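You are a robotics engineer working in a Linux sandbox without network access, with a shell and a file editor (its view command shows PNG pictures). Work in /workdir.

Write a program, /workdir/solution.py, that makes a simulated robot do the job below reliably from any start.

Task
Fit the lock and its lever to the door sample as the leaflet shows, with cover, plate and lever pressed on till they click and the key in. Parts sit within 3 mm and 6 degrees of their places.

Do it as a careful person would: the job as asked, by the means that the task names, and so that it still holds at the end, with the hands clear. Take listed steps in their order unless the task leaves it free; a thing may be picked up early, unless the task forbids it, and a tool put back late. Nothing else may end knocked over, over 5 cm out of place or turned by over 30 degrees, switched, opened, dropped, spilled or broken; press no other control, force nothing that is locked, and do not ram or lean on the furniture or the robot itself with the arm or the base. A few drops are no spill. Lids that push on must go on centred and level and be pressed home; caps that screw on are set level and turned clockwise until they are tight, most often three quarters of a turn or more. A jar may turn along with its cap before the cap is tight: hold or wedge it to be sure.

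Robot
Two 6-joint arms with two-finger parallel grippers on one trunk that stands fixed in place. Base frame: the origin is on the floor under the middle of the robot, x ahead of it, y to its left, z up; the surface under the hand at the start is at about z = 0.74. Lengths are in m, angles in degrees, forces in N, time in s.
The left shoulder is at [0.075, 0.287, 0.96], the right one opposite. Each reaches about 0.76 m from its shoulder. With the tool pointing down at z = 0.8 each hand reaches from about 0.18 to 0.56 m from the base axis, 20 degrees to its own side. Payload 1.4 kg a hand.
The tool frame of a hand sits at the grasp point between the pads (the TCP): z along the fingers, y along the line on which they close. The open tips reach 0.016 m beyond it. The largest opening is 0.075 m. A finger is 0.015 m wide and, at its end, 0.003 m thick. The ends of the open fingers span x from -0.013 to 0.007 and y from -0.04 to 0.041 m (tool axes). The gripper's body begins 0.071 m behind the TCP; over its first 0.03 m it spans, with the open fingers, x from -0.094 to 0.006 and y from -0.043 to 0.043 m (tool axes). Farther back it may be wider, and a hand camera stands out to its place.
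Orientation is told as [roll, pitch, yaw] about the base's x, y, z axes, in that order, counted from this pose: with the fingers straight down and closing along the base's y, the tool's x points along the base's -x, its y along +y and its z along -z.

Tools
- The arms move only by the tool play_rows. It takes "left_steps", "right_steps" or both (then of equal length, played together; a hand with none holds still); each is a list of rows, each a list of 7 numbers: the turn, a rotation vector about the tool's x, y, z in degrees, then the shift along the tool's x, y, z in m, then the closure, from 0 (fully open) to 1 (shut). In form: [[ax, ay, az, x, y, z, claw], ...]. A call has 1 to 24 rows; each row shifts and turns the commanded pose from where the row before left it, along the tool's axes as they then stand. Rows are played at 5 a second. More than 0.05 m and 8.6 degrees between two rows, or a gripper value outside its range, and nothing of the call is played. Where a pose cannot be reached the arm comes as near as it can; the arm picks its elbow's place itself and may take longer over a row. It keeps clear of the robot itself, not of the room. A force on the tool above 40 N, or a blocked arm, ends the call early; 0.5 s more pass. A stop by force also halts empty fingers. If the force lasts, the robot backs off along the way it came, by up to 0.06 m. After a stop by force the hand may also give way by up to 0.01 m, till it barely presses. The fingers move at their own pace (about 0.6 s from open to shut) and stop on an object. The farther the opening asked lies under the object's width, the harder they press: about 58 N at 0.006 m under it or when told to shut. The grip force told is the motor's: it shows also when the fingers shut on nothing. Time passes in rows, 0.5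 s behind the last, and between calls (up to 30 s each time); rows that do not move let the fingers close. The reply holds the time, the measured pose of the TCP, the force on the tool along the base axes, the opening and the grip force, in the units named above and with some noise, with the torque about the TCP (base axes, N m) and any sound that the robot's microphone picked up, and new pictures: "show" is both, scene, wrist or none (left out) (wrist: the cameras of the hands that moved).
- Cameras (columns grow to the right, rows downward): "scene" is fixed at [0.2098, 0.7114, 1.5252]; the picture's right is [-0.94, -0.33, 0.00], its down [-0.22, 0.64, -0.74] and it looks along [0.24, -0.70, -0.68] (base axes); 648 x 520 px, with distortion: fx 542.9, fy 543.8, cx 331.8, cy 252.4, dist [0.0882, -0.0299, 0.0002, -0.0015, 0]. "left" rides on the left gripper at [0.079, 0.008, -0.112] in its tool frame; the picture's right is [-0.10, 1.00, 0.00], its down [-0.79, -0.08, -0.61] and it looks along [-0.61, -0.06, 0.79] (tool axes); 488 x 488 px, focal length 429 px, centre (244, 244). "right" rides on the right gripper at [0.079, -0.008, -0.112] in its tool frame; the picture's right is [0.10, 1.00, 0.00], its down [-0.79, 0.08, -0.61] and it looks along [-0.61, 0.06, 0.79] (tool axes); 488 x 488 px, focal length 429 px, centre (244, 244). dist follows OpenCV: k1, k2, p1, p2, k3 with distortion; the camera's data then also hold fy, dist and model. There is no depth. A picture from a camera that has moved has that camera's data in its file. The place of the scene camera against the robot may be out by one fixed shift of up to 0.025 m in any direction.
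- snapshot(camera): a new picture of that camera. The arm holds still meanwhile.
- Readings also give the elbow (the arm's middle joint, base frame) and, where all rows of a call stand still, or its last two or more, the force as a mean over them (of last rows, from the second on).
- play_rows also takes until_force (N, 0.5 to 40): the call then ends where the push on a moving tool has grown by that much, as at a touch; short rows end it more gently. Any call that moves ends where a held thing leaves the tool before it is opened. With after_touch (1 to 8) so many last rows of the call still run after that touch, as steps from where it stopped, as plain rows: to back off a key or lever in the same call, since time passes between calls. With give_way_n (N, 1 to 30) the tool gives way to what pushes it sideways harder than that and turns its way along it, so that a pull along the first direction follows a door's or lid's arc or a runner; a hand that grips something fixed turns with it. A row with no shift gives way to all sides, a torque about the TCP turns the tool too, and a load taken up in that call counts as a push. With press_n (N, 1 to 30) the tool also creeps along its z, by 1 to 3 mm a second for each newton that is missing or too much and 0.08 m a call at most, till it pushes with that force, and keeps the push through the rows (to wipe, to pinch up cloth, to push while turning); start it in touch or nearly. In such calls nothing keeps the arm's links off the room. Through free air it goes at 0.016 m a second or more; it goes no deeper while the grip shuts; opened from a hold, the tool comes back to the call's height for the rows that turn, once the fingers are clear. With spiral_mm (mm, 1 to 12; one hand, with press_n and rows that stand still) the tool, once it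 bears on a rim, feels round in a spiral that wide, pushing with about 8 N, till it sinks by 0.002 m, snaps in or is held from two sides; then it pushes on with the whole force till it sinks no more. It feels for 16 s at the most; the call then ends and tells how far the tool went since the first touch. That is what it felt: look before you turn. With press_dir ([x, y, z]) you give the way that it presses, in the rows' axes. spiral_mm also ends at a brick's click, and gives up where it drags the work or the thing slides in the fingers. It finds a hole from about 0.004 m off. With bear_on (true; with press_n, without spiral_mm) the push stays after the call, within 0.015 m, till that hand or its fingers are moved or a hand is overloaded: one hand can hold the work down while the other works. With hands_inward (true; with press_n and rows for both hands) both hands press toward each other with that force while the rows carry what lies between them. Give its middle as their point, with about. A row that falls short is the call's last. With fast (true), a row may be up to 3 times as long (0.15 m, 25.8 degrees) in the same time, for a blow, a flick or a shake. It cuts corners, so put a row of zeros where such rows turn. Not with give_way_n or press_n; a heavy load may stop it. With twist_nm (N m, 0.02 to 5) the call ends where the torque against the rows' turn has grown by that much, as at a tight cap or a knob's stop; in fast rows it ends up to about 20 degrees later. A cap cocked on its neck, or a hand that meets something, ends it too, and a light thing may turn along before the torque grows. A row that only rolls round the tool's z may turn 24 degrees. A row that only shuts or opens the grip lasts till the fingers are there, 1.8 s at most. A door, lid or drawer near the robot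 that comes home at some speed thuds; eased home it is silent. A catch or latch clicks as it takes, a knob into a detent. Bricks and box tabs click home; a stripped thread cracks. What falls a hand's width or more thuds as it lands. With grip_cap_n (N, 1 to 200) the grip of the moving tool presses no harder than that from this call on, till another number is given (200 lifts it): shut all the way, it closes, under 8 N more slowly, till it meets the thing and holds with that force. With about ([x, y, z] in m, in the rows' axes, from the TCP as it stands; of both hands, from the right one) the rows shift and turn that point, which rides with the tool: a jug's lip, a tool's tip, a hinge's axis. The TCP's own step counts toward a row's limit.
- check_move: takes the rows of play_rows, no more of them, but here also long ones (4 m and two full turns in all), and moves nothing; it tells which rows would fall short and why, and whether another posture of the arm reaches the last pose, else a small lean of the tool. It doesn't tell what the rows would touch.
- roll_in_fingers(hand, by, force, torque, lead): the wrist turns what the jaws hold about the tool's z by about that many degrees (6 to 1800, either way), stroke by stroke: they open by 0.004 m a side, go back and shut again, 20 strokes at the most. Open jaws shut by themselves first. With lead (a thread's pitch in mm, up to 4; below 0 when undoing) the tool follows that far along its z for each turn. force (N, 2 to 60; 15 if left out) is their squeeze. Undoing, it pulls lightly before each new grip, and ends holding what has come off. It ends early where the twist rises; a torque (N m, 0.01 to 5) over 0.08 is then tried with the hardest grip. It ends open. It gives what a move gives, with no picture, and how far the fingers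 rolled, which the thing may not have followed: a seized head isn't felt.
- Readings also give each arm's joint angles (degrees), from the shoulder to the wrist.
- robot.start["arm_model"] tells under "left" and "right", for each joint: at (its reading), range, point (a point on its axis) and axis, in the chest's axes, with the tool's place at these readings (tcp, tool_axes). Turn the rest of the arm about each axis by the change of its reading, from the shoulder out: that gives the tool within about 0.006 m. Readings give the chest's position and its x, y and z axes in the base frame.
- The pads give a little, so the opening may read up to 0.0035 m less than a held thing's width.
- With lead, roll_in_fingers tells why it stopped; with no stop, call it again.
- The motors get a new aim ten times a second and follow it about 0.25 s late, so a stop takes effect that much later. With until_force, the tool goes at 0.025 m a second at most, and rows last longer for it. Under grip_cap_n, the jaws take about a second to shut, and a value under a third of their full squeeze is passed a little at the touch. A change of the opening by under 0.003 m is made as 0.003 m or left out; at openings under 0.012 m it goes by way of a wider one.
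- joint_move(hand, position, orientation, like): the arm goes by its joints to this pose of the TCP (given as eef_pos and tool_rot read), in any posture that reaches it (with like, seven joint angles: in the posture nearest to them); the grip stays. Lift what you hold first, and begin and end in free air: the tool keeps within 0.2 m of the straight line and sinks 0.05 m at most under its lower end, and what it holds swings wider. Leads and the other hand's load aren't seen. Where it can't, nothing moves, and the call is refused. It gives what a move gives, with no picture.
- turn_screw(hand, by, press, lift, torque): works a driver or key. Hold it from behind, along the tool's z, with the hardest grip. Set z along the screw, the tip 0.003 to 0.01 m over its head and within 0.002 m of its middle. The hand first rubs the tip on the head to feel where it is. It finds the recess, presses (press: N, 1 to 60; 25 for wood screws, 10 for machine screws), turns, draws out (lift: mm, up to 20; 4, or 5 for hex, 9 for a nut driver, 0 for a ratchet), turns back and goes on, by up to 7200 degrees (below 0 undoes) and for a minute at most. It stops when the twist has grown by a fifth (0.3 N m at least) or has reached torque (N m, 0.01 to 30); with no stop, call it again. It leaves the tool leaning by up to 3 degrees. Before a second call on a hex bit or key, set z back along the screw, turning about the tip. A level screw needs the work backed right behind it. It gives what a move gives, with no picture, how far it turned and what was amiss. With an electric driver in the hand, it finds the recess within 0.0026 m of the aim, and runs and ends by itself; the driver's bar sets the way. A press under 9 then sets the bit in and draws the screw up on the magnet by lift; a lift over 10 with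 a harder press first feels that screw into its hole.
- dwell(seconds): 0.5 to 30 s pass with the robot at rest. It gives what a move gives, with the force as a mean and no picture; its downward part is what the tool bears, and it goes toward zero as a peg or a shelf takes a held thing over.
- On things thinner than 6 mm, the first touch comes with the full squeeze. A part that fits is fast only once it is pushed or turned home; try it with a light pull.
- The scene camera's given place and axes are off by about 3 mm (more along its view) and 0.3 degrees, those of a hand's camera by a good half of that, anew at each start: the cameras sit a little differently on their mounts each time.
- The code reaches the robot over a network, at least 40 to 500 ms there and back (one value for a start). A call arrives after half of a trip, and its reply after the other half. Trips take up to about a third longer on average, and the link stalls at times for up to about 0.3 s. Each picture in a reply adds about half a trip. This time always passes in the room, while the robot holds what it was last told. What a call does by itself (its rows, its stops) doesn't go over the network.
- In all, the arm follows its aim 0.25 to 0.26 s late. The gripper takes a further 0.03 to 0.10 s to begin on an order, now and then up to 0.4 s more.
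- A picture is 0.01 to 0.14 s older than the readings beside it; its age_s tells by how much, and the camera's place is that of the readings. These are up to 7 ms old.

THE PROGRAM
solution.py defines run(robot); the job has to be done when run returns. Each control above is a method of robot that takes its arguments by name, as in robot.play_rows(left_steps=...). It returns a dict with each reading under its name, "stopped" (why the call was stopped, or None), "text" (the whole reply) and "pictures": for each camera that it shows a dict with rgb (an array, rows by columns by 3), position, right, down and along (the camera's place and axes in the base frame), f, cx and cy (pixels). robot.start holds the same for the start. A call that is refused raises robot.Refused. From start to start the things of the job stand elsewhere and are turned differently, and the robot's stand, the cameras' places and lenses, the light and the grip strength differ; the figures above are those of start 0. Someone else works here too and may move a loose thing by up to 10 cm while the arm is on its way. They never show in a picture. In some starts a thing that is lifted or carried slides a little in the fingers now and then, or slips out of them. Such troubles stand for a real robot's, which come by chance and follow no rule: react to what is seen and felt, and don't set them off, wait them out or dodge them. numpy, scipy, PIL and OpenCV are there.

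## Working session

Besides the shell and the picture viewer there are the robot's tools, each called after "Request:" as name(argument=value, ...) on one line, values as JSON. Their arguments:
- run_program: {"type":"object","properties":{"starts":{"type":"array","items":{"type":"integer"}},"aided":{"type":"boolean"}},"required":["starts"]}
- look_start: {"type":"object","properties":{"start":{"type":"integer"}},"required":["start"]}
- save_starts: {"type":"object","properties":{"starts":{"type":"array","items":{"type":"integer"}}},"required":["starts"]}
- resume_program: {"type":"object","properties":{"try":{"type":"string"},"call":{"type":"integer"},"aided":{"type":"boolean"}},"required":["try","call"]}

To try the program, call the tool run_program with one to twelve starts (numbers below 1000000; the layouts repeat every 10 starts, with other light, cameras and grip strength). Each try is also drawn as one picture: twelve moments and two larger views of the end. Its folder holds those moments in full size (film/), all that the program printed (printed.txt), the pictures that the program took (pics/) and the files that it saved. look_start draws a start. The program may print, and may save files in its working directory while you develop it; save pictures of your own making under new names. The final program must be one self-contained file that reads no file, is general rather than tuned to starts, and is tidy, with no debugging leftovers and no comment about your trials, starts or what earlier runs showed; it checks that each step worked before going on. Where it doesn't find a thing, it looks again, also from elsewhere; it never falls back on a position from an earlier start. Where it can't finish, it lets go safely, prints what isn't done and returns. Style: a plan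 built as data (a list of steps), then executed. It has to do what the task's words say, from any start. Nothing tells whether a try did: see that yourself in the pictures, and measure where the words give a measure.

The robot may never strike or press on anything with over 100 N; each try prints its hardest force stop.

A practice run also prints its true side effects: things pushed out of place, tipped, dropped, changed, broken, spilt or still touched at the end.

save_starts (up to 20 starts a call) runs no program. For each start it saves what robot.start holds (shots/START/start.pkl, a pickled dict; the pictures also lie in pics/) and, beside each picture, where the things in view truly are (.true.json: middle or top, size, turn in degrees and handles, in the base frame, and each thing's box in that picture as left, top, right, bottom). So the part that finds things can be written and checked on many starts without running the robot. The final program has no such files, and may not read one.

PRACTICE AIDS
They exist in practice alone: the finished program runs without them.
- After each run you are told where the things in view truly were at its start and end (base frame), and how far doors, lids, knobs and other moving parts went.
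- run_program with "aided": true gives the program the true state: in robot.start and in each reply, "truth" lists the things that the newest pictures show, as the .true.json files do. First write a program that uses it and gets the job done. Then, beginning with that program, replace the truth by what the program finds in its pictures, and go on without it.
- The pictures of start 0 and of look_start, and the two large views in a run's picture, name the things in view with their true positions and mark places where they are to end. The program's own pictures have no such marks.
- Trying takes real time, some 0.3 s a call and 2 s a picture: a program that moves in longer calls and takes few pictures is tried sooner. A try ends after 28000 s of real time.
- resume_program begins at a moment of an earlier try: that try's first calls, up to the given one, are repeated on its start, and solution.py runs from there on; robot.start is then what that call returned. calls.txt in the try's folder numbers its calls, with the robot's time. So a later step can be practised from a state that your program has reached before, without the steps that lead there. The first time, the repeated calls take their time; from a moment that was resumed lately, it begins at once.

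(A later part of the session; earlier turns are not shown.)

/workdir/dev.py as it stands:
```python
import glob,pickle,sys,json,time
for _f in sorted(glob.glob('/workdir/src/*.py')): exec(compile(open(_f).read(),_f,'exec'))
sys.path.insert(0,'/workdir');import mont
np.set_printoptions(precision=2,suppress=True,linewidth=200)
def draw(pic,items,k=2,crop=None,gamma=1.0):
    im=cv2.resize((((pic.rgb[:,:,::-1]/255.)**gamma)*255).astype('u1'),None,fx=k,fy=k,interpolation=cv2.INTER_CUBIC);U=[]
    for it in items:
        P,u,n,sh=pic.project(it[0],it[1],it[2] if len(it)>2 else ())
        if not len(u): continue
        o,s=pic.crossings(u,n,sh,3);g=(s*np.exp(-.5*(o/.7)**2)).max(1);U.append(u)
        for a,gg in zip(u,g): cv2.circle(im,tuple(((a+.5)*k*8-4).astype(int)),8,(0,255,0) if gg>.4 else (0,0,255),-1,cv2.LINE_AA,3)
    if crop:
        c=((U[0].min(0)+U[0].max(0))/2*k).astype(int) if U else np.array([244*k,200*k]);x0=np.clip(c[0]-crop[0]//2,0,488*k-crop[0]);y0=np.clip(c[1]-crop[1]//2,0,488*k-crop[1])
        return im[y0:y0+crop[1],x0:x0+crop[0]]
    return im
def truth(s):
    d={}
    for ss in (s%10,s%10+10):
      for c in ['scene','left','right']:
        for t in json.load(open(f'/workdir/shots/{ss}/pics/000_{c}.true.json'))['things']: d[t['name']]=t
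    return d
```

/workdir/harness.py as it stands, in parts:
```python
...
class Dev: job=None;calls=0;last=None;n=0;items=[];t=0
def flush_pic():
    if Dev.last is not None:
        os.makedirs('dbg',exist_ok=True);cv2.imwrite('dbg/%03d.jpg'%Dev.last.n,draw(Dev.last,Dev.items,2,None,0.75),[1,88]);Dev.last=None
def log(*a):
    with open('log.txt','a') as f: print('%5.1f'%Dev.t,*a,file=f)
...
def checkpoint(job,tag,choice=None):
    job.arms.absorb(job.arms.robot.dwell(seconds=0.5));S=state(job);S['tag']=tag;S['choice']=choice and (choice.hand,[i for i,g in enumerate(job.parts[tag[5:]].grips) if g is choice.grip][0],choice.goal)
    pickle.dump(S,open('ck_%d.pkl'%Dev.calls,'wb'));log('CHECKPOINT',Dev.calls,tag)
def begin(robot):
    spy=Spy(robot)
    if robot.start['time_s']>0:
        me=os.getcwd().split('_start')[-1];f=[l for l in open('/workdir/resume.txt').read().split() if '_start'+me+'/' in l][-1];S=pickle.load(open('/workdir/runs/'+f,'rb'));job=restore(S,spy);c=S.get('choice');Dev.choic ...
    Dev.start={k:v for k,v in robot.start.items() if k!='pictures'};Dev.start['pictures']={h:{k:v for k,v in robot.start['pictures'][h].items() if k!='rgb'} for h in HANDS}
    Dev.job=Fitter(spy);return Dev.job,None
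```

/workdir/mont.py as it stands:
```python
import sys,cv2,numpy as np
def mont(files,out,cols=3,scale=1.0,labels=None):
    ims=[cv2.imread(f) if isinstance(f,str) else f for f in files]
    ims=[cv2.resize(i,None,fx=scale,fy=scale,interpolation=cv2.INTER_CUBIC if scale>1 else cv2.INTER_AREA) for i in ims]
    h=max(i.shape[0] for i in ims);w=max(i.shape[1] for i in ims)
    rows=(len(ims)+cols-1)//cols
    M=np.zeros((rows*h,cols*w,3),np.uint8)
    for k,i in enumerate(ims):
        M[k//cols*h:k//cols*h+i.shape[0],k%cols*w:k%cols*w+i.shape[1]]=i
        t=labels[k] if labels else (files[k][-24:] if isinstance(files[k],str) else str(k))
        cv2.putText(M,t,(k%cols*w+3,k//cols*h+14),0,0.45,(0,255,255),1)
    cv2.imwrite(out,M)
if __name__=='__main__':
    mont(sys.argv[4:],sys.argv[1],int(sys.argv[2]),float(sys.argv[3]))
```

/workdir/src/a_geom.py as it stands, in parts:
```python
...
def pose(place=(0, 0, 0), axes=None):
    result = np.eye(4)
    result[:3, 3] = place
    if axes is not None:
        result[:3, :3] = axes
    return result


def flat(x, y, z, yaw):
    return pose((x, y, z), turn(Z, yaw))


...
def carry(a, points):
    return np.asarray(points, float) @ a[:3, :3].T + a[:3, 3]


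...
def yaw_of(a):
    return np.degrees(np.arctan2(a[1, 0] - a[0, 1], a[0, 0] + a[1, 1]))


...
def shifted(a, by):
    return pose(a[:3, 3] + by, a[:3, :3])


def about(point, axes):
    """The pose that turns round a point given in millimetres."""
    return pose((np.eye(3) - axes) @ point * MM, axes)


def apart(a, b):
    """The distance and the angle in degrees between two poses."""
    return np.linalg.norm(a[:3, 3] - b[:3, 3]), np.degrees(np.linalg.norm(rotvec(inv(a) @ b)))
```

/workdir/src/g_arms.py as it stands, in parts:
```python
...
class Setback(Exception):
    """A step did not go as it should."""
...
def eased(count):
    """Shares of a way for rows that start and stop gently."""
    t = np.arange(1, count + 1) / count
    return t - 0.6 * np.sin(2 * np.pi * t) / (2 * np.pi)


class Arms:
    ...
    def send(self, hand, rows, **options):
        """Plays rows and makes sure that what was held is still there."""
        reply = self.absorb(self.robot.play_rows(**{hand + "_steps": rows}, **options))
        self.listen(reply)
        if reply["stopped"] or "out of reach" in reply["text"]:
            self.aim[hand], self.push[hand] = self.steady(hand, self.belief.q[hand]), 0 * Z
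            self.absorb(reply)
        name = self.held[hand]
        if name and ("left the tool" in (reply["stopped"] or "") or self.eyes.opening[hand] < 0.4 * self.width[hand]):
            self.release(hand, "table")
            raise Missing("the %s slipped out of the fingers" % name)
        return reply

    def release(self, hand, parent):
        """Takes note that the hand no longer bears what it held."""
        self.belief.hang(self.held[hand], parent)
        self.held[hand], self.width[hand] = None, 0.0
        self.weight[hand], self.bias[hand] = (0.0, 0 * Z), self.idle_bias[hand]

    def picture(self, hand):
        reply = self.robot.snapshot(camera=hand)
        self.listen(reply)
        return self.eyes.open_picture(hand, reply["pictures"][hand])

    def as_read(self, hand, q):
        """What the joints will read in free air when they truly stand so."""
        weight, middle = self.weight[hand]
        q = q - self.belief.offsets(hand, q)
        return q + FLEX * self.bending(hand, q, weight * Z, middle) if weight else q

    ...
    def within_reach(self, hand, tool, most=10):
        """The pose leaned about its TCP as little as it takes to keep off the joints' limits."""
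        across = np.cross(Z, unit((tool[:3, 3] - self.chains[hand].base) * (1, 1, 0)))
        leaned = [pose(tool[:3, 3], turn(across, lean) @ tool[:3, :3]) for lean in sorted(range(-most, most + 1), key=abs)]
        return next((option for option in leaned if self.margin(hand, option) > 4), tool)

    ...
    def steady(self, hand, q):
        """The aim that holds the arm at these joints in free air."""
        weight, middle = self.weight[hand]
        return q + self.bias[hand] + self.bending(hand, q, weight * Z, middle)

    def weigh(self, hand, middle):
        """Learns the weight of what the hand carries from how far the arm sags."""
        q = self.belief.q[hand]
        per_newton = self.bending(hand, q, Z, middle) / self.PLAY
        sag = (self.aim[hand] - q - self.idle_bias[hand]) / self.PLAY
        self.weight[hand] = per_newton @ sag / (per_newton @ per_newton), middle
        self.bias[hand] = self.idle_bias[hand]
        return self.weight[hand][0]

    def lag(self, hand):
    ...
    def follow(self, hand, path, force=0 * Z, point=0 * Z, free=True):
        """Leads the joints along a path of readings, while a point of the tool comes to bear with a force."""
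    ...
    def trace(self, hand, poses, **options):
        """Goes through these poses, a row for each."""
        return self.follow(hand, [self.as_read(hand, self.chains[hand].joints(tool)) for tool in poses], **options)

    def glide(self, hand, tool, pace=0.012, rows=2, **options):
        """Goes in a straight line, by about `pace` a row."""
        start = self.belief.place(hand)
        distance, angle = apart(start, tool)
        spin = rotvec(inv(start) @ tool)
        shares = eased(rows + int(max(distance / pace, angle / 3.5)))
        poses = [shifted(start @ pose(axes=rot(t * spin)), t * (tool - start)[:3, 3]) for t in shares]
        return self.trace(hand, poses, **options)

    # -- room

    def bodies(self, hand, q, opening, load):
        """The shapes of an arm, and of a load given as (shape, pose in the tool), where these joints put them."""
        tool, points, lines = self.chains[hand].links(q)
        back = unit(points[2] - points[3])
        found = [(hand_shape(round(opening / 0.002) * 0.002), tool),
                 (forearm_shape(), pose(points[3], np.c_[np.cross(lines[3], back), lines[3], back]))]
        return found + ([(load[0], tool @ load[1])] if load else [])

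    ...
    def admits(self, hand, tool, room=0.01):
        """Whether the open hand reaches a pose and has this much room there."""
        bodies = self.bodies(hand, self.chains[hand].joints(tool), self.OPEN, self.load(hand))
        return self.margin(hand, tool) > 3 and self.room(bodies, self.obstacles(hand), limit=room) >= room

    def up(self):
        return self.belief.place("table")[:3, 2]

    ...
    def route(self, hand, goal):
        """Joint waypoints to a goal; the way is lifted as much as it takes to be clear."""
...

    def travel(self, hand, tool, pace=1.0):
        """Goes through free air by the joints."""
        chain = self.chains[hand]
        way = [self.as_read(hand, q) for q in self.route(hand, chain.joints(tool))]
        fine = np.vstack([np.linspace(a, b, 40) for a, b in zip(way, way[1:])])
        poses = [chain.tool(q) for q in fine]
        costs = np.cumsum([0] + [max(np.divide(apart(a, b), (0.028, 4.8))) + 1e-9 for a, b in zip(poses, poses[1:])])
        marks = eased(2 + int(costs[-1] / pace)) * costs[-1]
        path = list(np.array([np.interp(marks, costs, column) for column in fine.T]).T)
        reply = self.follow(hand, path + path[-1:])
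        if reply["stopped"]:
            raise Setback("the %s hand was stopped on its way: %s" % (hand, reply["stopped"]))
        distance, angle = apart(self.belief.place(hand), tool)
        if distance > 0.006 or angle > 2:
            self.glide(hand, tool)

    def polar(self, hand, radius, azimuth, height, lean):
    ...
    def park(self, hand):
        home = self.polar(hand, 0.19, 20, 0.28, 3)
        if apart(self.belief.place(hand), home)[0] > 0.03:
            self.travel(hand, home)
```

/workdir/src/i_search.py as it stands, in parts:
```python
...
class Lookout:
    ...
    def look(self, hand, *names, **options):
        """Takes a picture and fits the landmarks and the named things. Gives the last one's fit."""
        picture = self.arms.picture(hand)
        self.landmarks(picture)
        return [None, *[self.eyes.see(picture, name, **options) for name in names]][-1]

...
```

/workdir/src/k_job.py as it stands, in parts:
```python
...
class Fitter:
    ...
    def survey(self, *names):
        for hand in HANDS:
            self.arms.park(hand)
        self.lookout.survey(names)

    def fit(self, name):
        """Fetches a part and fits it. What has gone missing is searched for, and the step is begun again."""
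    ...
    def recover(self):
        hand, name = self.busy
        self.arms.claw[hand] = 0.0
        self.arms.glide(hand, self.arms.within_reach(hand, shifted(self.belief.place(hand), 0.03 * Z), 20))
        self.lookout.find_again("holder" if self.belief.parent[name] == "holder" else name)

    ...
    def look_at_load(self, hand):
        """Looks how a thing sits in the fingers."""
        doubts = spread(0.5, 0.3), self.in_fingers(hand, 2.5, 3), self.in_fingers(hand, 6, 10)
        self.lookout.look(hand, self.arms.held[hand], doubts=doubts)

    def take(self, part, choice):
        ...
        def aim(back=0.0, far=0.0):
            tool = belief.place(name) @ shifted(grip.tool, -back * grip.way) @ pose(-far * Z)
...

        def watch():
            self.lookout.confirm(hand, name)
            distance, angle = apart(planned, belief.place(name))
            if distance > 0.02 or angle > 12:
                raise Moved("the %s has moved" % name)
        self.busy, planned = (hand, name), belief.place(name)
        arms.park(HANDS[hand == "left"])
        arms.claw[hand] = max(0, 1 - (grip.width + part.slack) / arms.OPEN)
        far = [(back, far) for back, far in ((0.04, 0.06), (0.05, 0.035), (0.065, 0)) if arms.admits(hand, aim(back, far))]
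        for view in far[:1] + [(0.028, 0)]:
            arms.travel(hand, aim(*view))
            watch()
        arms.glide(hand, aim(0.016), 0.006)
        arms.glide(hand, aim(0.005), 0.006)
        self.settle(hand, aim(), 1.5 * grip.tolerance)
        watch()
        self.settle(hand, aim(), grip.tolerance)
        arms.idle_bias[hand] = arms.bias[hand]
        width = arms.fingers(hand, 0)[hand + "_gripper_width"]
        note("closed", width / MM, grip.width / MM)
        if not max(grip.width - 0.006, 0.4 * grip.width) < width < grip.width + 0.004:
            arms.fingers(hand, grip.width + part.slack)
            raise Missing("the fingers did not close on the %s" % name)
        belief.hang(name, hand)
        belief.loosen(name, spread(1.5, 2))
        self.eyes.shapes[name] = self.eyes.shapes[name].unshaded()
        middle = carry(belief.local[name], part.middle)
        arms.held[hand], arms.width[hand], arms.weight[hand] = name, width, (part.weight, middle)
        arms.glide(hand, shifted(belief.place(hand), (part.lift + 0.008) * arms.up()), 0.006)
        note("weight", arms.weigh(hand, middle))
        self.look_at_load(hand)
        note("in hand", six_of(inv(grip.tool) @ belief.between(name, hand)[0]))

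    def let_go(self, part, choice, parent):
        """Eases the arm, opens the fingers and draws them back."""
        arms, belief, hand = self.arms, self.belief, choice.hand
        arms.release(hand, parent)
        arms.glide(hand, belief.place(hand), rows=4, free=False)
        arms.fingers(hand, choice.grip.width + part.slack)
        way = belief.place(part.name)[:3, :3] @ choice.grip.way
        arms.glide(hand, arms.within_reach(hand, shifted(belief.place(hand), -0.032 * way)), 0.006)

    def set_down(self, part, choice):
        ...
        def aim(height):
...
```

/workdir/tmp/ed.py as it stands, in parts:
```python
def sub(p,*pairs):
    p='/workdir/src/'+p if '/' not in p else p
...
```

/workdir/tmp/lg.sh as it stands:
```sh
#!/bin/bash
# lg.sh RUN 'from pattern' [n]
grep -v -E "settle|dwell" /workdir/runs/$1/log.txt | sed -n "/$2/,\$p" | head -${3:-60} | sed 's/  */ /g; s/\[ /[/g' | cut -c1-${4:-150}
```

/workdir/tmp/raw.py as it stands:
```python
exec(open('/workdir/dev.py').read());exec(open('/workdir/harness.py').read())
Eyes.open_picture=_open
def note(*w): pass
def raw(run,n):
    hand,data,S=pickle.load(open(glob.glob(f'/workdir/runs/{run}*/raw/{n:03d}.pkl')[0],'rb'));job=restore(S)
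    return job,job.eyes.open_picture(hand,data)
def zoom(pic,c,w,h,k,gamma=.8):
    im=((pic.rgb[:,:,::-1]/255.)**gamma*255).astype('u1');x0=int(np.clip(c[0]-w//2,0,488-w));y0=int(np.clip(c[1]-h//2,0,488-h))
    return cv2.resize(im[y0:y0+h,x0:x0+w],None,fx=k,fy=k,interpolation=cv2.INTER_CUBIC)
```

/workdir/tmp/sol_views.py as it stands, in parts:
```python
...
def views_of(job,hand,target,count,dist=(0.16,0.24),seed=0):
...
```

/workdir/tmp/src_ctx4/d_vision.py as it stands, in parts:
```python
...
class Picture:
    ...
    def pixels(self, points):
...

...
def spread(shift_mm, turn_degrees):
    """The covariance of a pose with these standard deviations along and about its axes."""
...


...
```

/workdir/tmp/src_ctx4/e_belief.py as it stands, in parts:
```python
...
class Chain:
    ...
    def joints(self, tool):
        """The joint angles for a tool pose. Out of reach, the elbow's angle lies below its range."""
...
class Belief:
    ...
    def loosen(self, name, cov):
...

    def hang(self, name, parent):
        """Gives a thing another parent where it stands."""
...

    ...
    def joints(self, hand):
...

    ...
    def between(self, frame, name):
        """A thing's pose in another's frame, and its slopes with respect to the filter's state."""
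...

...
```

View /workdir/runs/037_start43/film.png

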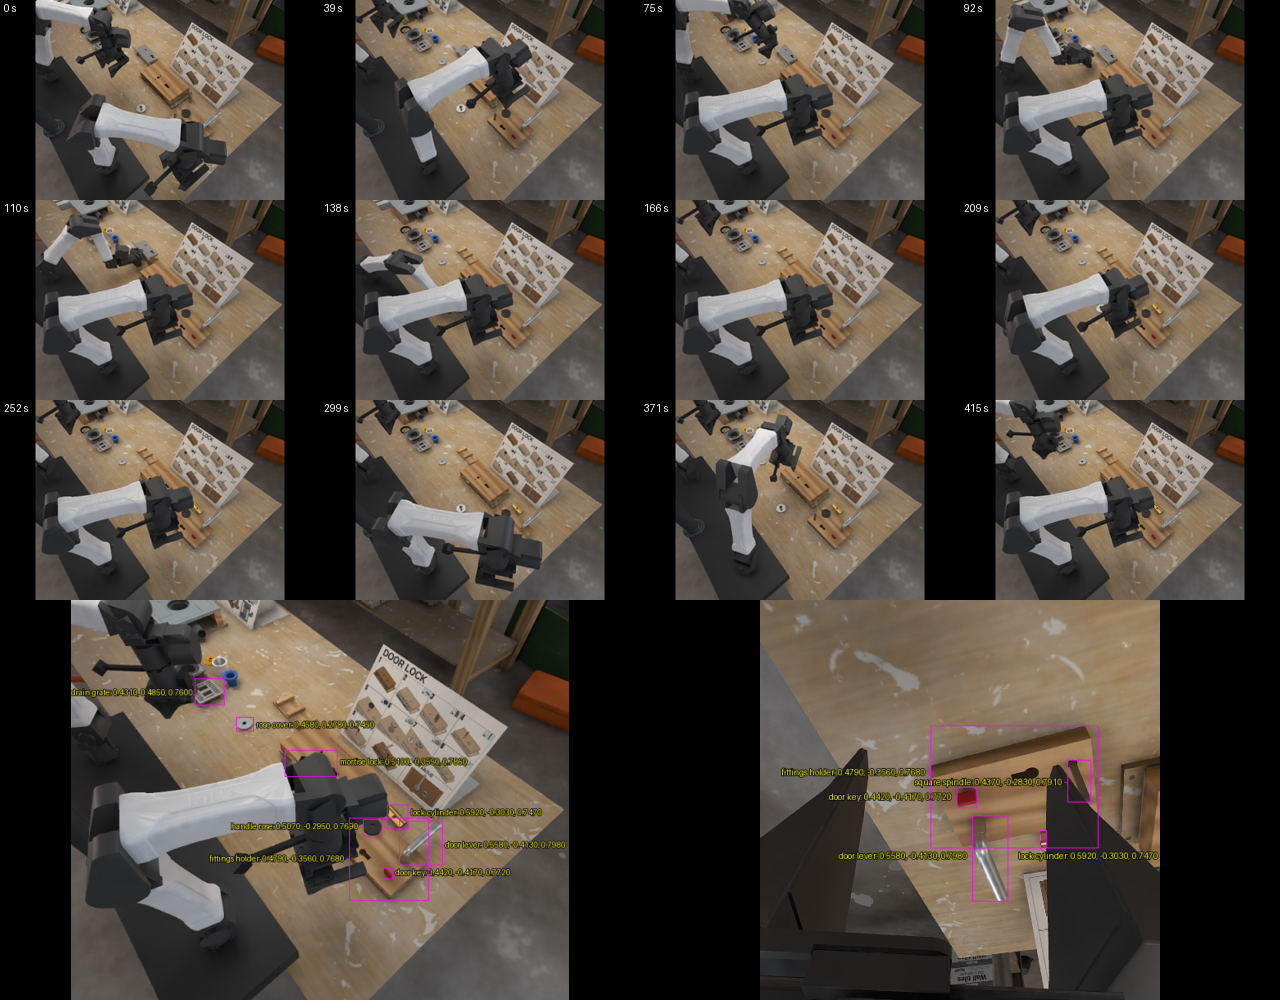

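```bash
cd /workdir && cat > tmp/t.py <<'E'
exec(open('/workdir/tmp/raw.py').read())
for n in (70,71,77):
  job,p=raw('037_start42',n);B=job.belief
  T=B.between('door','right')[0];print(n,carry(T,[(7,27,.016e3),(7,-27,16),(-5,27,15),(-5,-27,15)]*np.array(MM))[:,2]/MM, job.arms.bias['right'],job.arms.idle_bias['right'],job.arms.lag('right'))
  if B.parent['plate']=='right': print(' tips in plate',carry(inv(B.local['plate']),np.array([(7,27,16),(7,-27,16),(-5,27,15),(-5,-27,15)])*MM)[:,2]/MM)
ims=[]
for n in (73,74,75,77,79,81):
  job,p=raw('032_start39',n);c=p.pixels(carry(job.belief.between(p.camera,'key')[0],[(0,0,-.028)]))[0]
  ims.append(zoom(p,c,150,150,3))
cv2.imwrite('tmp/m.png',np.vstack([np.hstack(ims[:3]),np.hstack(ims[3:])]))
E
python tmp/t.py; cat tmp/sol_views.py
```

```text
70 [24.04 25.3  23.85 25.11] [-0.05 -0.08  1.03 -0.06 -0.48 -0.07] [-0.19  0.04  0.24 -0.28  0.01 -0.13] [-0.05  0.4  -0.73  0.34 -0.17 -0.14]
 tips in plate [-3.85 -2.51 -6.53 -5.19]
71 [16.11 18.53 16.7  19.12] [ 0.48 -1.45  1.29 -0.45  2.31  0.64] [-0.19  0.04  0.24 -0.28  0.01 -0.13] [-0.02  0.35 -0.41  0.21  0.07  0.11]
 tips in plate [-4.01 -2.5  -6.65 -5.14]
77 [3.41 8.06 1.79 6.43] [ 0.7  -2.62  1.19 -0.32  5.55  1.75] [-0.19  0.04  0.24 -0.28  0.01 -0.13] [ 0.09 -0.33 -0.42  0.46  0.29  0.23]
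exec(open('/workdir/dev.py').read());exec(open('/workdir/harness.py').read())
def views_of(job,hand,target,count,dist=(0.16,0.24),seed=0):
    A=job.arms;B=job.belief;r=np.random.default_rng(seed);mount=B.local[hand+' camera'];found=[]
    for _ in range(6000):
        d=unit(r.normal(size=3));d[2]=abs(d[2])
        if d[2]<.15: continue
        eye=target+d*r.uniform(*dist);z=-d;x=unit(np.cross(z,r.normal(size=3)));C=pose(eye,np.c_[x,np.cross(z,x),z]@turn(X,-14))
        tool=C@inv(mount)
        if A.margin(hand,tool)>5: found.append((d,tool))
    chosen=[];ok={}
    while len(chosen)<count and found:
        k=int(np.argmin([max([d@c for c,_ in chosen]+[-1+d[2]]) for d,_ in found]));d,tool=found.pop(k)
        if A.admits(hand,tool,0.02): chosen.append((d,tool))
    return sorted(chosen,key=lambda c:np.arctan2(c[0][1],-c[0][0]))
def run(robot):
  job,tag=begin(robot);A=job.arms;B=job.belief;hand='right';A.claw[hand]=0;A.park('left')
  try:
    for name,pt,n,dist in (('lever',(45,0,35),14,(.18,.26)),('key',(0,0,-10),10,(.16,.2))):
      for d,tool in views_of(job,hand,carry(B.place(name),np.array(pt)*MM),n,dist):
        try: A.travel(hand,tool)
        except Setback as e: log(e);continue
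        job.lookout.look(hand);log(name,Dev.n,d*10)
  finally: flush_pic()
```

View /workdir/tmp/m.png

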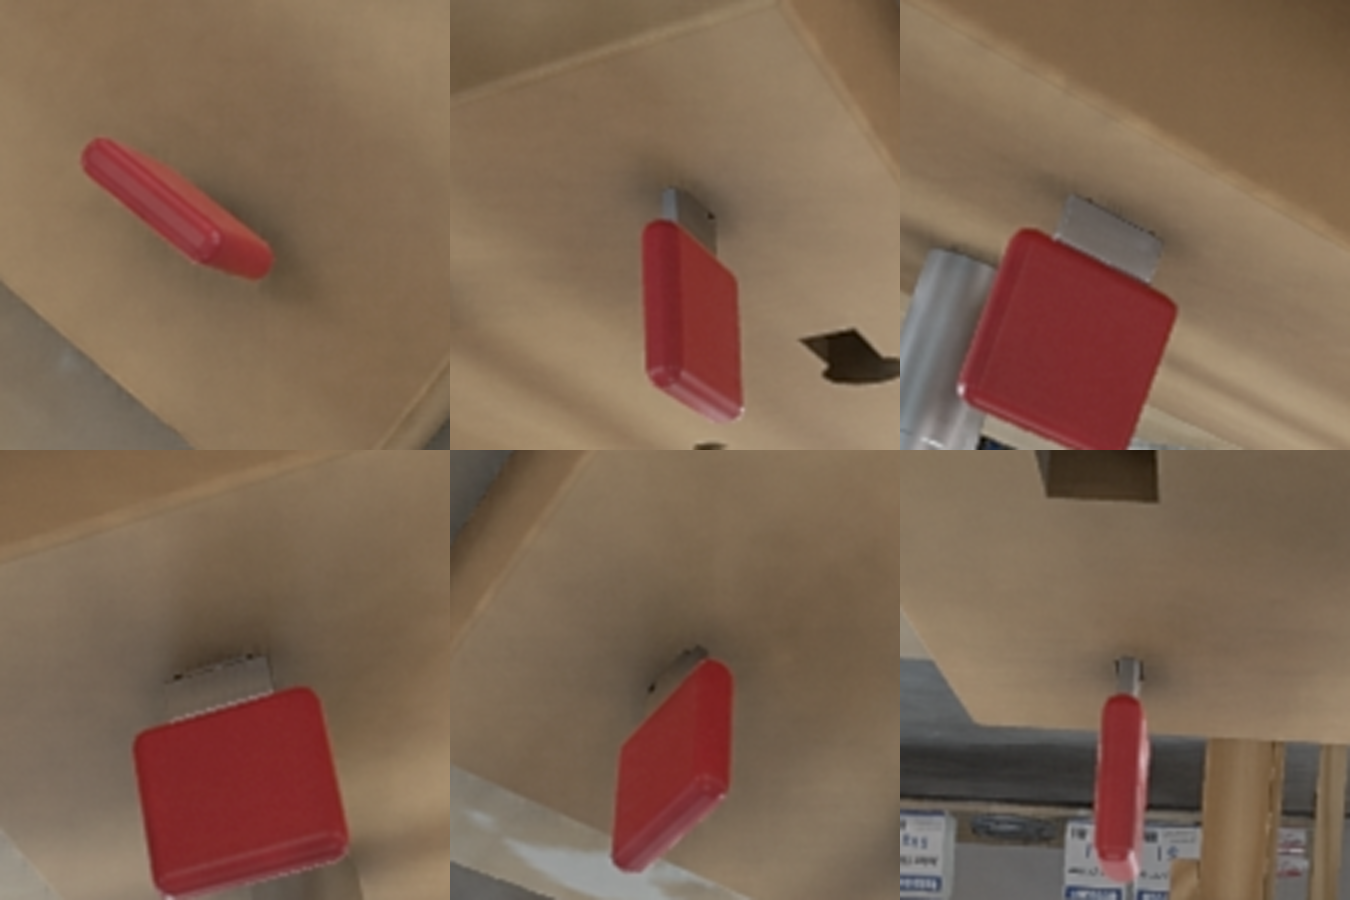

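```bash
cd /workdir && tmp/lg.sh 037_start40 'held plate' 22 130 | grep -v "pic.*door"; tmp/lg.sh 037_start40 'held cover' 26 130 | grep -v "pic.*door";  tmp/lg.sh 037_start42 'held cover' 36 130 | grep -v "pic.*door"; python mont.py tmp/m.png 3 0.6 runs/037_start42/dbg/07[0136].jpg runs/037_start42/dbg/077.jpg
```

```text
341.8 CHECKPOINT 203 held plate
350.4 pic 51 r plate 0.84/146 s0 [0. 0.1 -0.1 0.1 -0.1 0.1]
353.1 pic 52 r plate 0.85/146 s0 [0. 0. -0. 0.1 -0. 0.1]
355.5 pic 53 r plate 0.85/146 s0 [0. 0.1 -0.1 0.1 -0. 0.1]
358.7 off [-0. 3.5 11.5] [-11.9 -0.2 -0.2]
360.2 off [-0.7 -0.6 6.3] [-12.9 0.4 -0.1]
362.2 off [0.6 -0.4 1.2] [-0.2 0.1 -0.1]
362.2 off [0.6 -0.4 1.2] [-0.2 0.1 -0.1]
362.2 off [0.6 -0.4 1.2] [-0.2 0.1 -0.1]
365.0 shove 12
365.0 off [1.4 0.8 2.1] [0.5 -0.4 -0.1]
368.1 shove 16
368.1 off [0.6 1.2 2.1] [0.4 -0.3 0.3]
371.1 CALL 223 play_rows {} F [-2.9, -1.7, 5.4] heard: snap
371.1 shove 20
375.9 pic 54 r plate 0.75/144 s2 [0.4 0.6 -0.1 0.4 -0.3 -0. ]
375.9 off [0.2 0.1 0.3] [0.3 -0.3 -0.1]
377.4 CHECKPOINT 228 plate
292.5 CHECKPOINT 167 held cover
296.2 pic 43 r cover 0.71/117 s122 [-0.2 -0.3 -0.1 2.4 -1.3 -0.2]
300.1 pic 44 r cover 0.73/118 s0 [0.1 0. -0. 0.1 0. 0. ]
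302.4 pic 45 r cover 0.72/117 s0 [0. -0. 0. 0. 0. -0.]
305.9 off [-0.7 -1.1 26.2] [-0.1 0.2 -0.3]
308.1 off [-1.6 -1. 8.8] [-0.4 0.6 -0.1]
309.4 off [-1.1 -1.1 3.2] [-0.5 0.5 -0.3]
309.4 off [-1.1 -1.1 3.2] [-0.5 0.5 -0.3]
312.0 shove 12
312.0 off [0.7 0.6 3.5] [-0.2 0.1 0. ]
315.0 shove 16
315.0 off [0. 0.6 2.6] [-0.1 0.2 -0.2]
318.4 CALL 186 play_rows {} F [0.9, 1.1, 6.4] heard: snap
318.4 shove 20
323.5 pic 46 r cover 0.68/124 s2 [-0.1 0. 0.7 0.3 -0.3 -0.1]
323.5 off [0. 0.1 0.6] [0. -0.4 -0. ]
325.0 CHECKPOINT 191 cover
325.0 TAKE plate right 13.94672802328353 [2.5 4.3 -8.7] 0.054
330.0 pic 47 r plate 0.79/167/0.93 s1 [-0.4 0.3 -0.3 0.2 -0.1 -0.4]
332.1 pic 48 r plate 0.77/165/0.92 s5 [-0.8 -0.3 0. 0.2 -0.1 0.1]
424.5 CHECKPOINT 219 held cover
429.1 pic 60 l cover 0.74/113 s4 [-0.1 -0. 0.1 0.2 0.4 -0.6]
433.3 pic 61 l cover 0.75/114 s1 [-0.1 0. 0.1 0.2 0.1 0.1]
434.9 pic 62 l cover 0.75/114 s1 [-0.1 0. 0.1 0.1 0.1 -0.1]
440.4 off [0. 0.3 30.4] [0.2 -0.3 -0.2]
441.9 off [-1.9 1.8 24.8] [0.6 0.3 -0.1]
444.2 off [-0.2 0.5 8.9] [0.3 0.2 0.1]
445.6 off [-0. 0.3 6.5] [0.4 0.4 0. ]
447.3 off [1.2 -0.8 2.6] [0.1 0.1 0. ]
447.3 off [1.2 -0.8 2.6] [0.1 0.1 0. ]
450.1 shove 12
450.1 off [1.6 -2. 3.7] [-0.2 -0. -0.2]
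453.2 shove 16
453.2 off [1.2 -1.9 3.2] [-0.4 -0.1 -0.1]
456.8 shove 20
456.8 off [1.5 -1.9 4.1] [-0.3 -0.3 -0.3]
460.7 CALL 243 play_rows {} F [1.0, -0.5, 6.1] heard: snap
460.7 shove 24
465.9 pic 63 l cover 0.65/122 s3 [-0.1 0.3 0.4 -0.3 -0.7 0. ]
465.9 off [0.1 0.1 0.3] [-0.5 -0.4 0. ]
467.8 CHECKPOINT 248 cover
467.8 TAKE plate right 14.623767610375888 [0. 2.6 -9.7] 0.054
483.3 pic 64 r plate 0.86/137/0.94 s2 [-0.1 1.3 -0.5 0.2 -0. 0. ]
485.5 pic 65 r plate 0.74/153/0.92 s7 [-0.1 -0.4 -0.7 -0.4 -0. 0. ]
489.8 pic 66 r plate 0.67/154/0.91 s1 [0.1 0.2 -0.1 0.1 -0.1 -0.1]
491.9 closed 52.4 54.0
493.6 weight 1.6667267839260145
493.6 pic 67 r plate 0.72/125 s3 [0.1 -0.2 -1.1 -3.7 -0.3 -0.1]
493.6 in hand [0.1 -0.1 -1.6 0.3 3.7 0.3]
495.6 CHECKPOINT 263 held plate
509.0 pic 68 r plate 0.68/133 s3 [0. 0.1 0.5 1. -1. 0.1]
```

View /workdir/tmp/m.png

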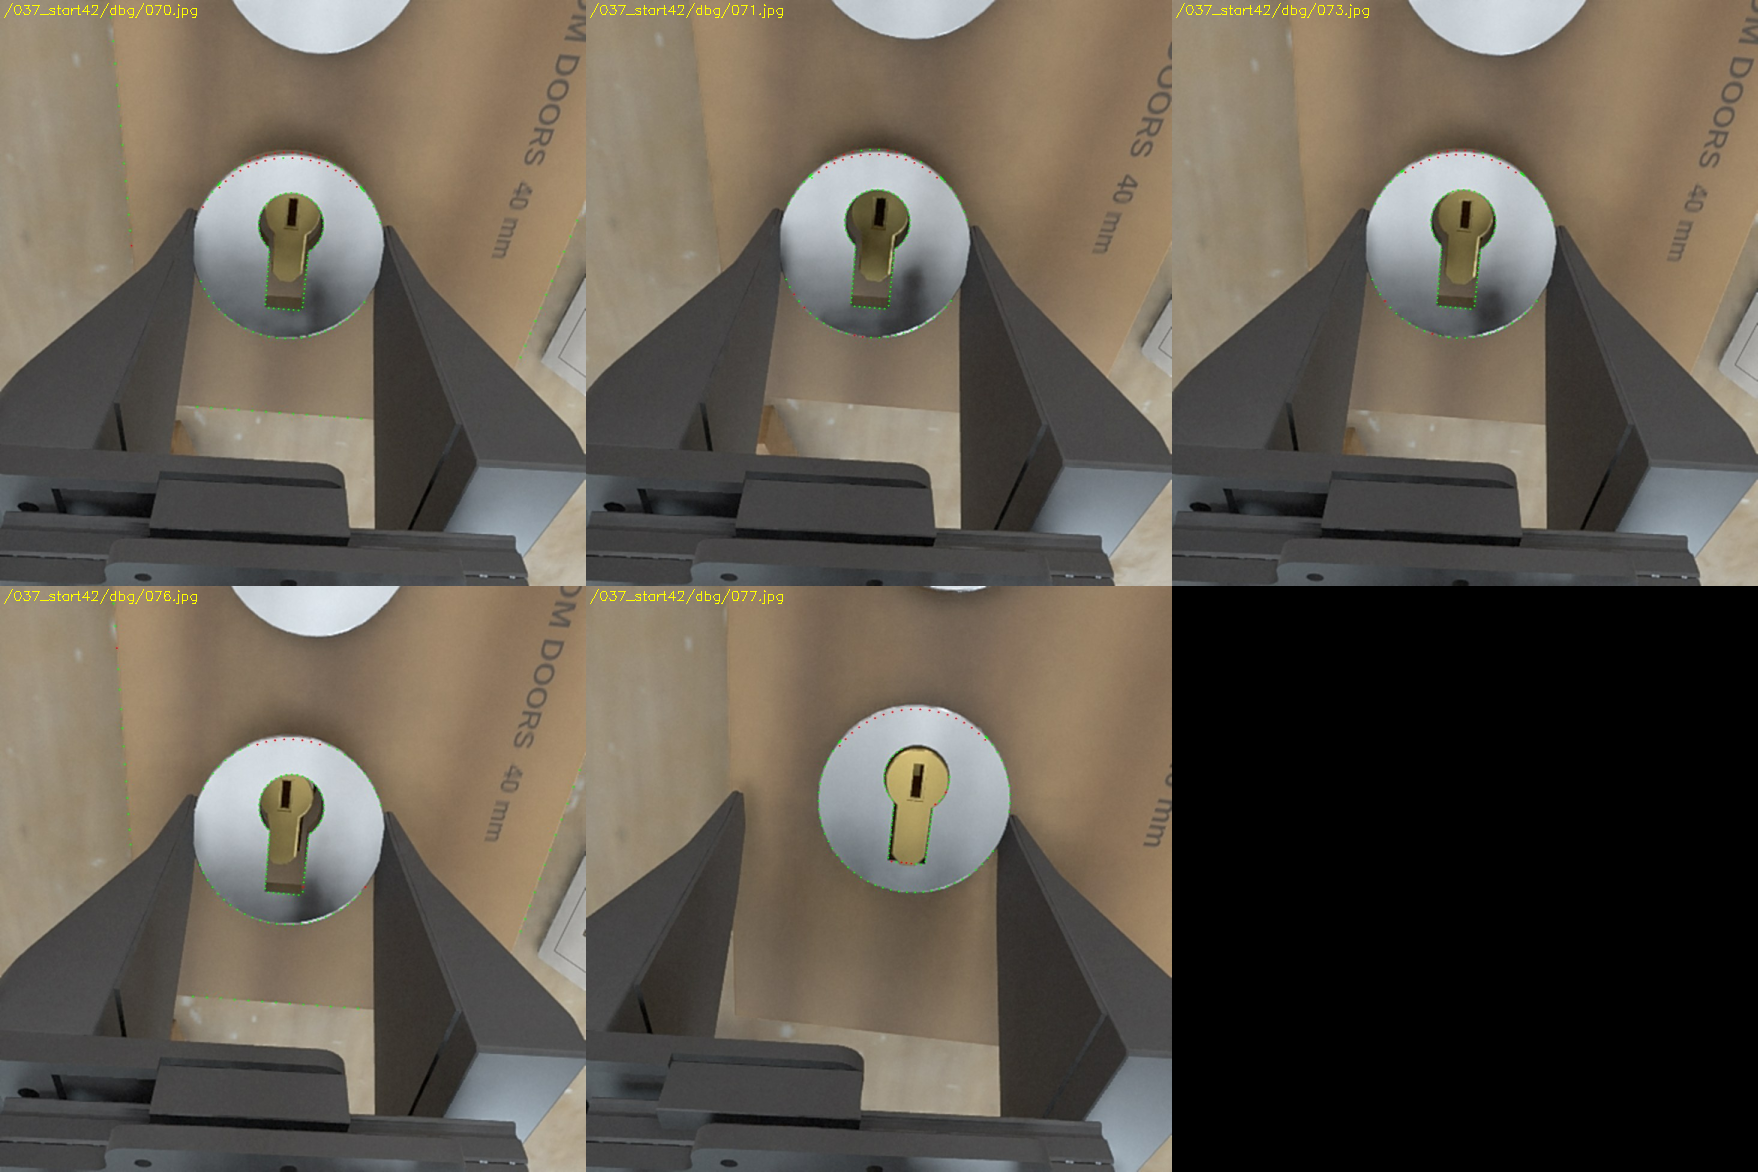

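```bash
cd /workdir
cat tmp/ed.py; cat > tmp/e1.py <<'E'
exec(open('/workdir/tmp/ed.py').read())
sub('src/g_arms.py',
('''            self.aim[hand], self.push[hand] = self.steady(hand, self.belief.q[hand]), 0 * Z
''','''            self.aim[hand], self.push[hand] = self.steady(hand, self.belief.q[hand]), 0 * Z
            self.idle_bias[hand] = None
'''),
('''        self.weight[hand], self.bias[hand] = (0.0, 0 * Z), self.idle_bias[hand]
''','''        self.weight[hand] = 0.0, 0 * Z
        if self.idle_bias[hand] is not None:
            self.bias[hand] = self.idle_bias[hand]
'''),
('''        sag = (self.aim[hand] - q - self.idle_bias[hand]) / self.PLAY
        self.weight[hand] = per_newton @ sag / (per_newton @ per_newton), middle
        self.bias[hand] = self.idle_bias[hand]
        return self.weight[hand][0]
''','''        if self.idle_bias[hand] is not None:
            sag = (self.aim[hand] - q - self.idle_bias[hand]) / self.PLAY
            self.weight[hand] = per_newton @ sag / (per_newton @ per_newton), middle
            self.bias[hand] = self.idle_bias[hand]
        return self.weight[hand][0]
'''),
('''    # -- room
''','''    def reach(self, hand, tool, pace=0.012):
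        """Glides through free air till the tool is about there."""
        for _ in range(4):
            distance, angle = apart(self.belief.place(hand), tool)
            if distance < 0.006 and angle < 2:
                return
            self.glide(hand, tool, pace)

    # -- room
'''),
('''    def travel(self, hand, tool, pace=1.0):
        """Goes through free air by the joints."""
        chain = self.chains[hand]
        way = [self.as_read(hand, q) for q in self.route(hand, chain.joints(tool))]
        fine = np.vstack([np.linspace(a, b, 40) for a, b in zip(way, way[1:])])
        poses = [chain.tool(q) for q in fine]
        costs = np.cumsum([0] + [max(np.divide(apart(a, b), (0.028, 4.8))) + 1e-9 for a, b in zip(poses, poses[1:])])
        marks = eased(2 + int(costs[-1] / pace)) * costs[-1]
        path = list(np.array([np.interp(marks, costs, column) for column in fine.T]).T)
        reply = self.follow(hand, path + path[-1:])
        if reply["stopped"]:
            raise Setback("the %s hand was stopped on its way: %s" % (hand, reply["stopped"]))
        distance, angle = apart(self.belief.place(hand), tool)
        if distance > 0.006 or angle > 2:
            self.glide(hand, tool)
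''','''    def travel(self, hand, tool):
        """Goes through free air by the joints. After a stop it backs off upward and sets out once more."""
        chain = self.chains[hand]
        for _ in range(2):
            way = [self.as_read(hand, q) for q in self.route(hand, chain.joints(tool))]
            fine = np.vstack([np.linspace(a, b, 40) for a, b in zip(way, way[1:])])
            poses = [chain.tool(q) for q in fine]
            costs = np.cumsum([0] + [max(np.divide(apart(a, b), (0.028, 4.8))) + 1e-9 for a, b in zip(poses, poses[1:])])
            marks = eased(2 + int(costs[-1])) * costs[-1]
            path = list(np.array([np.interp(marks, costs, column) for column in fine.T]).T)
            stopped = self.follow(hand, path + path[-1:])["stopped"]
            if not stopped:
                return self.reach(hand, tool)
            self.rise(hand, 0.04)
        raise Setback("the %s hand was stopped on its way: %s" % (hand, stopped))

    def rise(self, hand, height):
        self.reach(hand, self.within_reach(hand, shifted(self.belief.place(hand), height * Z), 20), 0.006)
'''))
sub('src/k_job.py',
('''        arms.claw[hand] = max(0, 1 - (grip.width + part.slack) / arms.OPEN)
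        far = [(back, far) for back, far in ((0.04, 0.06), (0.05, 0.035), (0.065, 0)) if arms.admits(hand, aim(back, far))]
        for view in far[:1] + [(0.028, 0)]:
            arms.travel(hand, aim(*view))
            watch()
''','''        far = [(back, far) for back, far in ((0.04, 0.06), (0.05, 0.035), (0.065, 0)) if arms.admits(hand, aim(back, far))]
        for view in far[:1] + [(0.028, 0)]:
            if not far or view is not far[0]:
                arms.claw[hand] = max(0, 1 - (grip.width + part.slack) / arms.OPEN)
            arms.travel(hand, aim(*view))
            watch()
'''),
('''        belief.hang(name, hand)
        belief.loosen(name, spread(1.5, 2))
''','''        stood_in_holder = belief.parent[name] == "holder"
        belief.hang(name, hand)
'''),
('''        arms.glide(hand, shifted(belief.place(hand), (part.lift + 0.008) * arms.up()), 0.006)
        note("weight", arms.weigh(hand, middle))
        self.look_at_load(hand)
''','''        if stood_in_holder:
            self.pull_out(part, hand)
        else:
            arms.glide(hand, shifted(belief.place(hand), (part.lift + 0.008) * arms.up()), 0.006)
            note("weight", arms.weigh(hand, middle))
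        belief.loosen(name, spread(1.5, 2))
        self.look_at_load(hand)
'''),
('''    def let_go(self''','''    def pull_out(self, part, hand):
        """Draws a part upright out of the holder, rocking it a little. If the holder comes along, it goes back."""
        arms, belief = self.arms, self.belief
        held, weight = belief.local[part.name], arms.weight[hand]
        place = belief.between("holder", part.name)[0]
        upright = belief.place("holder") @ flat(*place[:3, 3], yaw_of(place))
        for tilt in (0 * Z, -Y, Y, X, -X):
            heights = np.r_[0, 0, np.linspace(0, part.lift + 0.008, 12), part.lift + 0.008]
            rocking = [0.7 * np.array([np.cos(2 * k), np.sin(2 * k), 0]) * (2 < k < 11) + tilt for k in range(len(heights))]
            arms.trace(hand, [upright @ pose(height * Z) @ about(part.tip / MM, rot(np.radians(lean))) @ inv(held)
                              for height, lean in zip(heights, rocking)])
            excess = arms.weigh(hand, weight[1]) - part.weight
            note("excess", excess)
            if excess < 1 or excess < 2.2 and self.eyes.see(arms.picture(hand), "holder"):
                return
            arms.glide(hand, upright @ inv(held), 0.004, free=False)
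            arms.weight[hand] = weight
            arms.glide(hand, upright @ inv(held), rows=4, free=False)
        raise Setback("the %s sticks in the holder" % part.name)

    def let_go(self'''),
('''        arms.glide(hand, arms.within_reach(hand, shifted(belief.place(hand), -0.032 * way)), 0.006)
''','''        arms.reach(hand, arms.within_reach(hand, shifted(belief.place(hand), -0.032 * way)), 0.006)
'''),
('''        self.arms.glide(hand, self.arms.within_reach(hand, shifted(self.belief.place(hand), 0.03 * Z), 20))
''','''        self.arms.rise(hand, 0.03)
'''))
E
python tmp/e1.py && cat > tmp/sol_stat.py <<'E'
exec(open('/workdir/dev.py').read());exec(open('/workdir/harness.py').read())
exec(open('/workdir/tmp/sol_views.py').read().split('\n',1)[1].split('def run')[0])
class Stop(Exception): pass
_rec=Fitter.recover
def recover(job):
    hand,name=job.busy;A=job.arms;B=job.belief
    if not getattr(Dev,'slip',0): return _rec(job)
    P=B.between('table',name)[0];log('SLIP',name,'at',(P[:3,3]*1000).round(),'lowest',(carry(P,job.eyes.shapes[name].cloud)[:,2].min()*1000).round(),'from',(Dev.origin*1000).round(),'opening',job.eyes.opening[hand])
    checkpoint(job,'slip '+name);A.claw[hand]=0;A.rise(hand,.03);job.eyes.shapes.pop(name)
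    for d,tool in views_of(job,hand,np.r_[P[:2,3],.76],6,(.25,.33)):
        try: A.travel(hand,tool)
        except Setback as e: log(e);continue
        job.lookout.look(hand);log('view',Dev.n,d*10)
    raise Stop()
Fitter.recover=recover
_take=Fitter.take
def take(job,part,choice):
    Dev.origin=job.belief.between('table',part.name)[0][:3,3];_take(job,part,choice)
Fitter.take=take
_note=note
def note(*w):
    if w[0]=='MISSING' and 'slipped' in str(w[1]): Dev.slip=1
    _note(*w)
def run(robot):
  job,tag=begin(robot);A=job.arms;B=job.belief
  try:
   job.survey("holder","lock","cylinder","plate","cover");checkpoint(job,'survey')
   for name in job.parts:
    job.fit(name);checkpoint(job,name)
   for h in HANDS: A.park(h)
   log('DONE')
  except (Setback,Stop) as e: log('SETBACK',e)
  finally: flush_pic()
E
cp tmp/sol_stat.py solution.py; python -c "exec(open('solution.py').read())"
cat > tmp/sum.sh <<'E'
#!/bin/bash
for d in /workdir/runs/$1_start*; do echo "== $(basename $d) $(grep -E 'CHECKPOINT' $d/log.txt | grep -v held | awk '{printf "%s:%d ", substr($4,1,3), $1}')"; grep -E "MISSING|MOVED|SETBACK|AGAIN|SLIP|left the|blocked|thud|DONE|FOUND|PLAN|excess [1-9]" $d/log.txt | sed 's/  */ /g; s/; the commanded.*//; s/play_rows {} //' | cut -c1-${3:-170} | head -${2:-12}; done
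E
chmod +x tmp/sum.sh
```

```text
def sub(p,*pairs):
    p='/workdir/src/'+p if '/' not in p else p
    s=open(p).read()
    for a,b in pairs:
        assert s.count(a)==1,(p,a,s.count(a));s=s.replace(a,b)
    open(p,'w').write(s)
```

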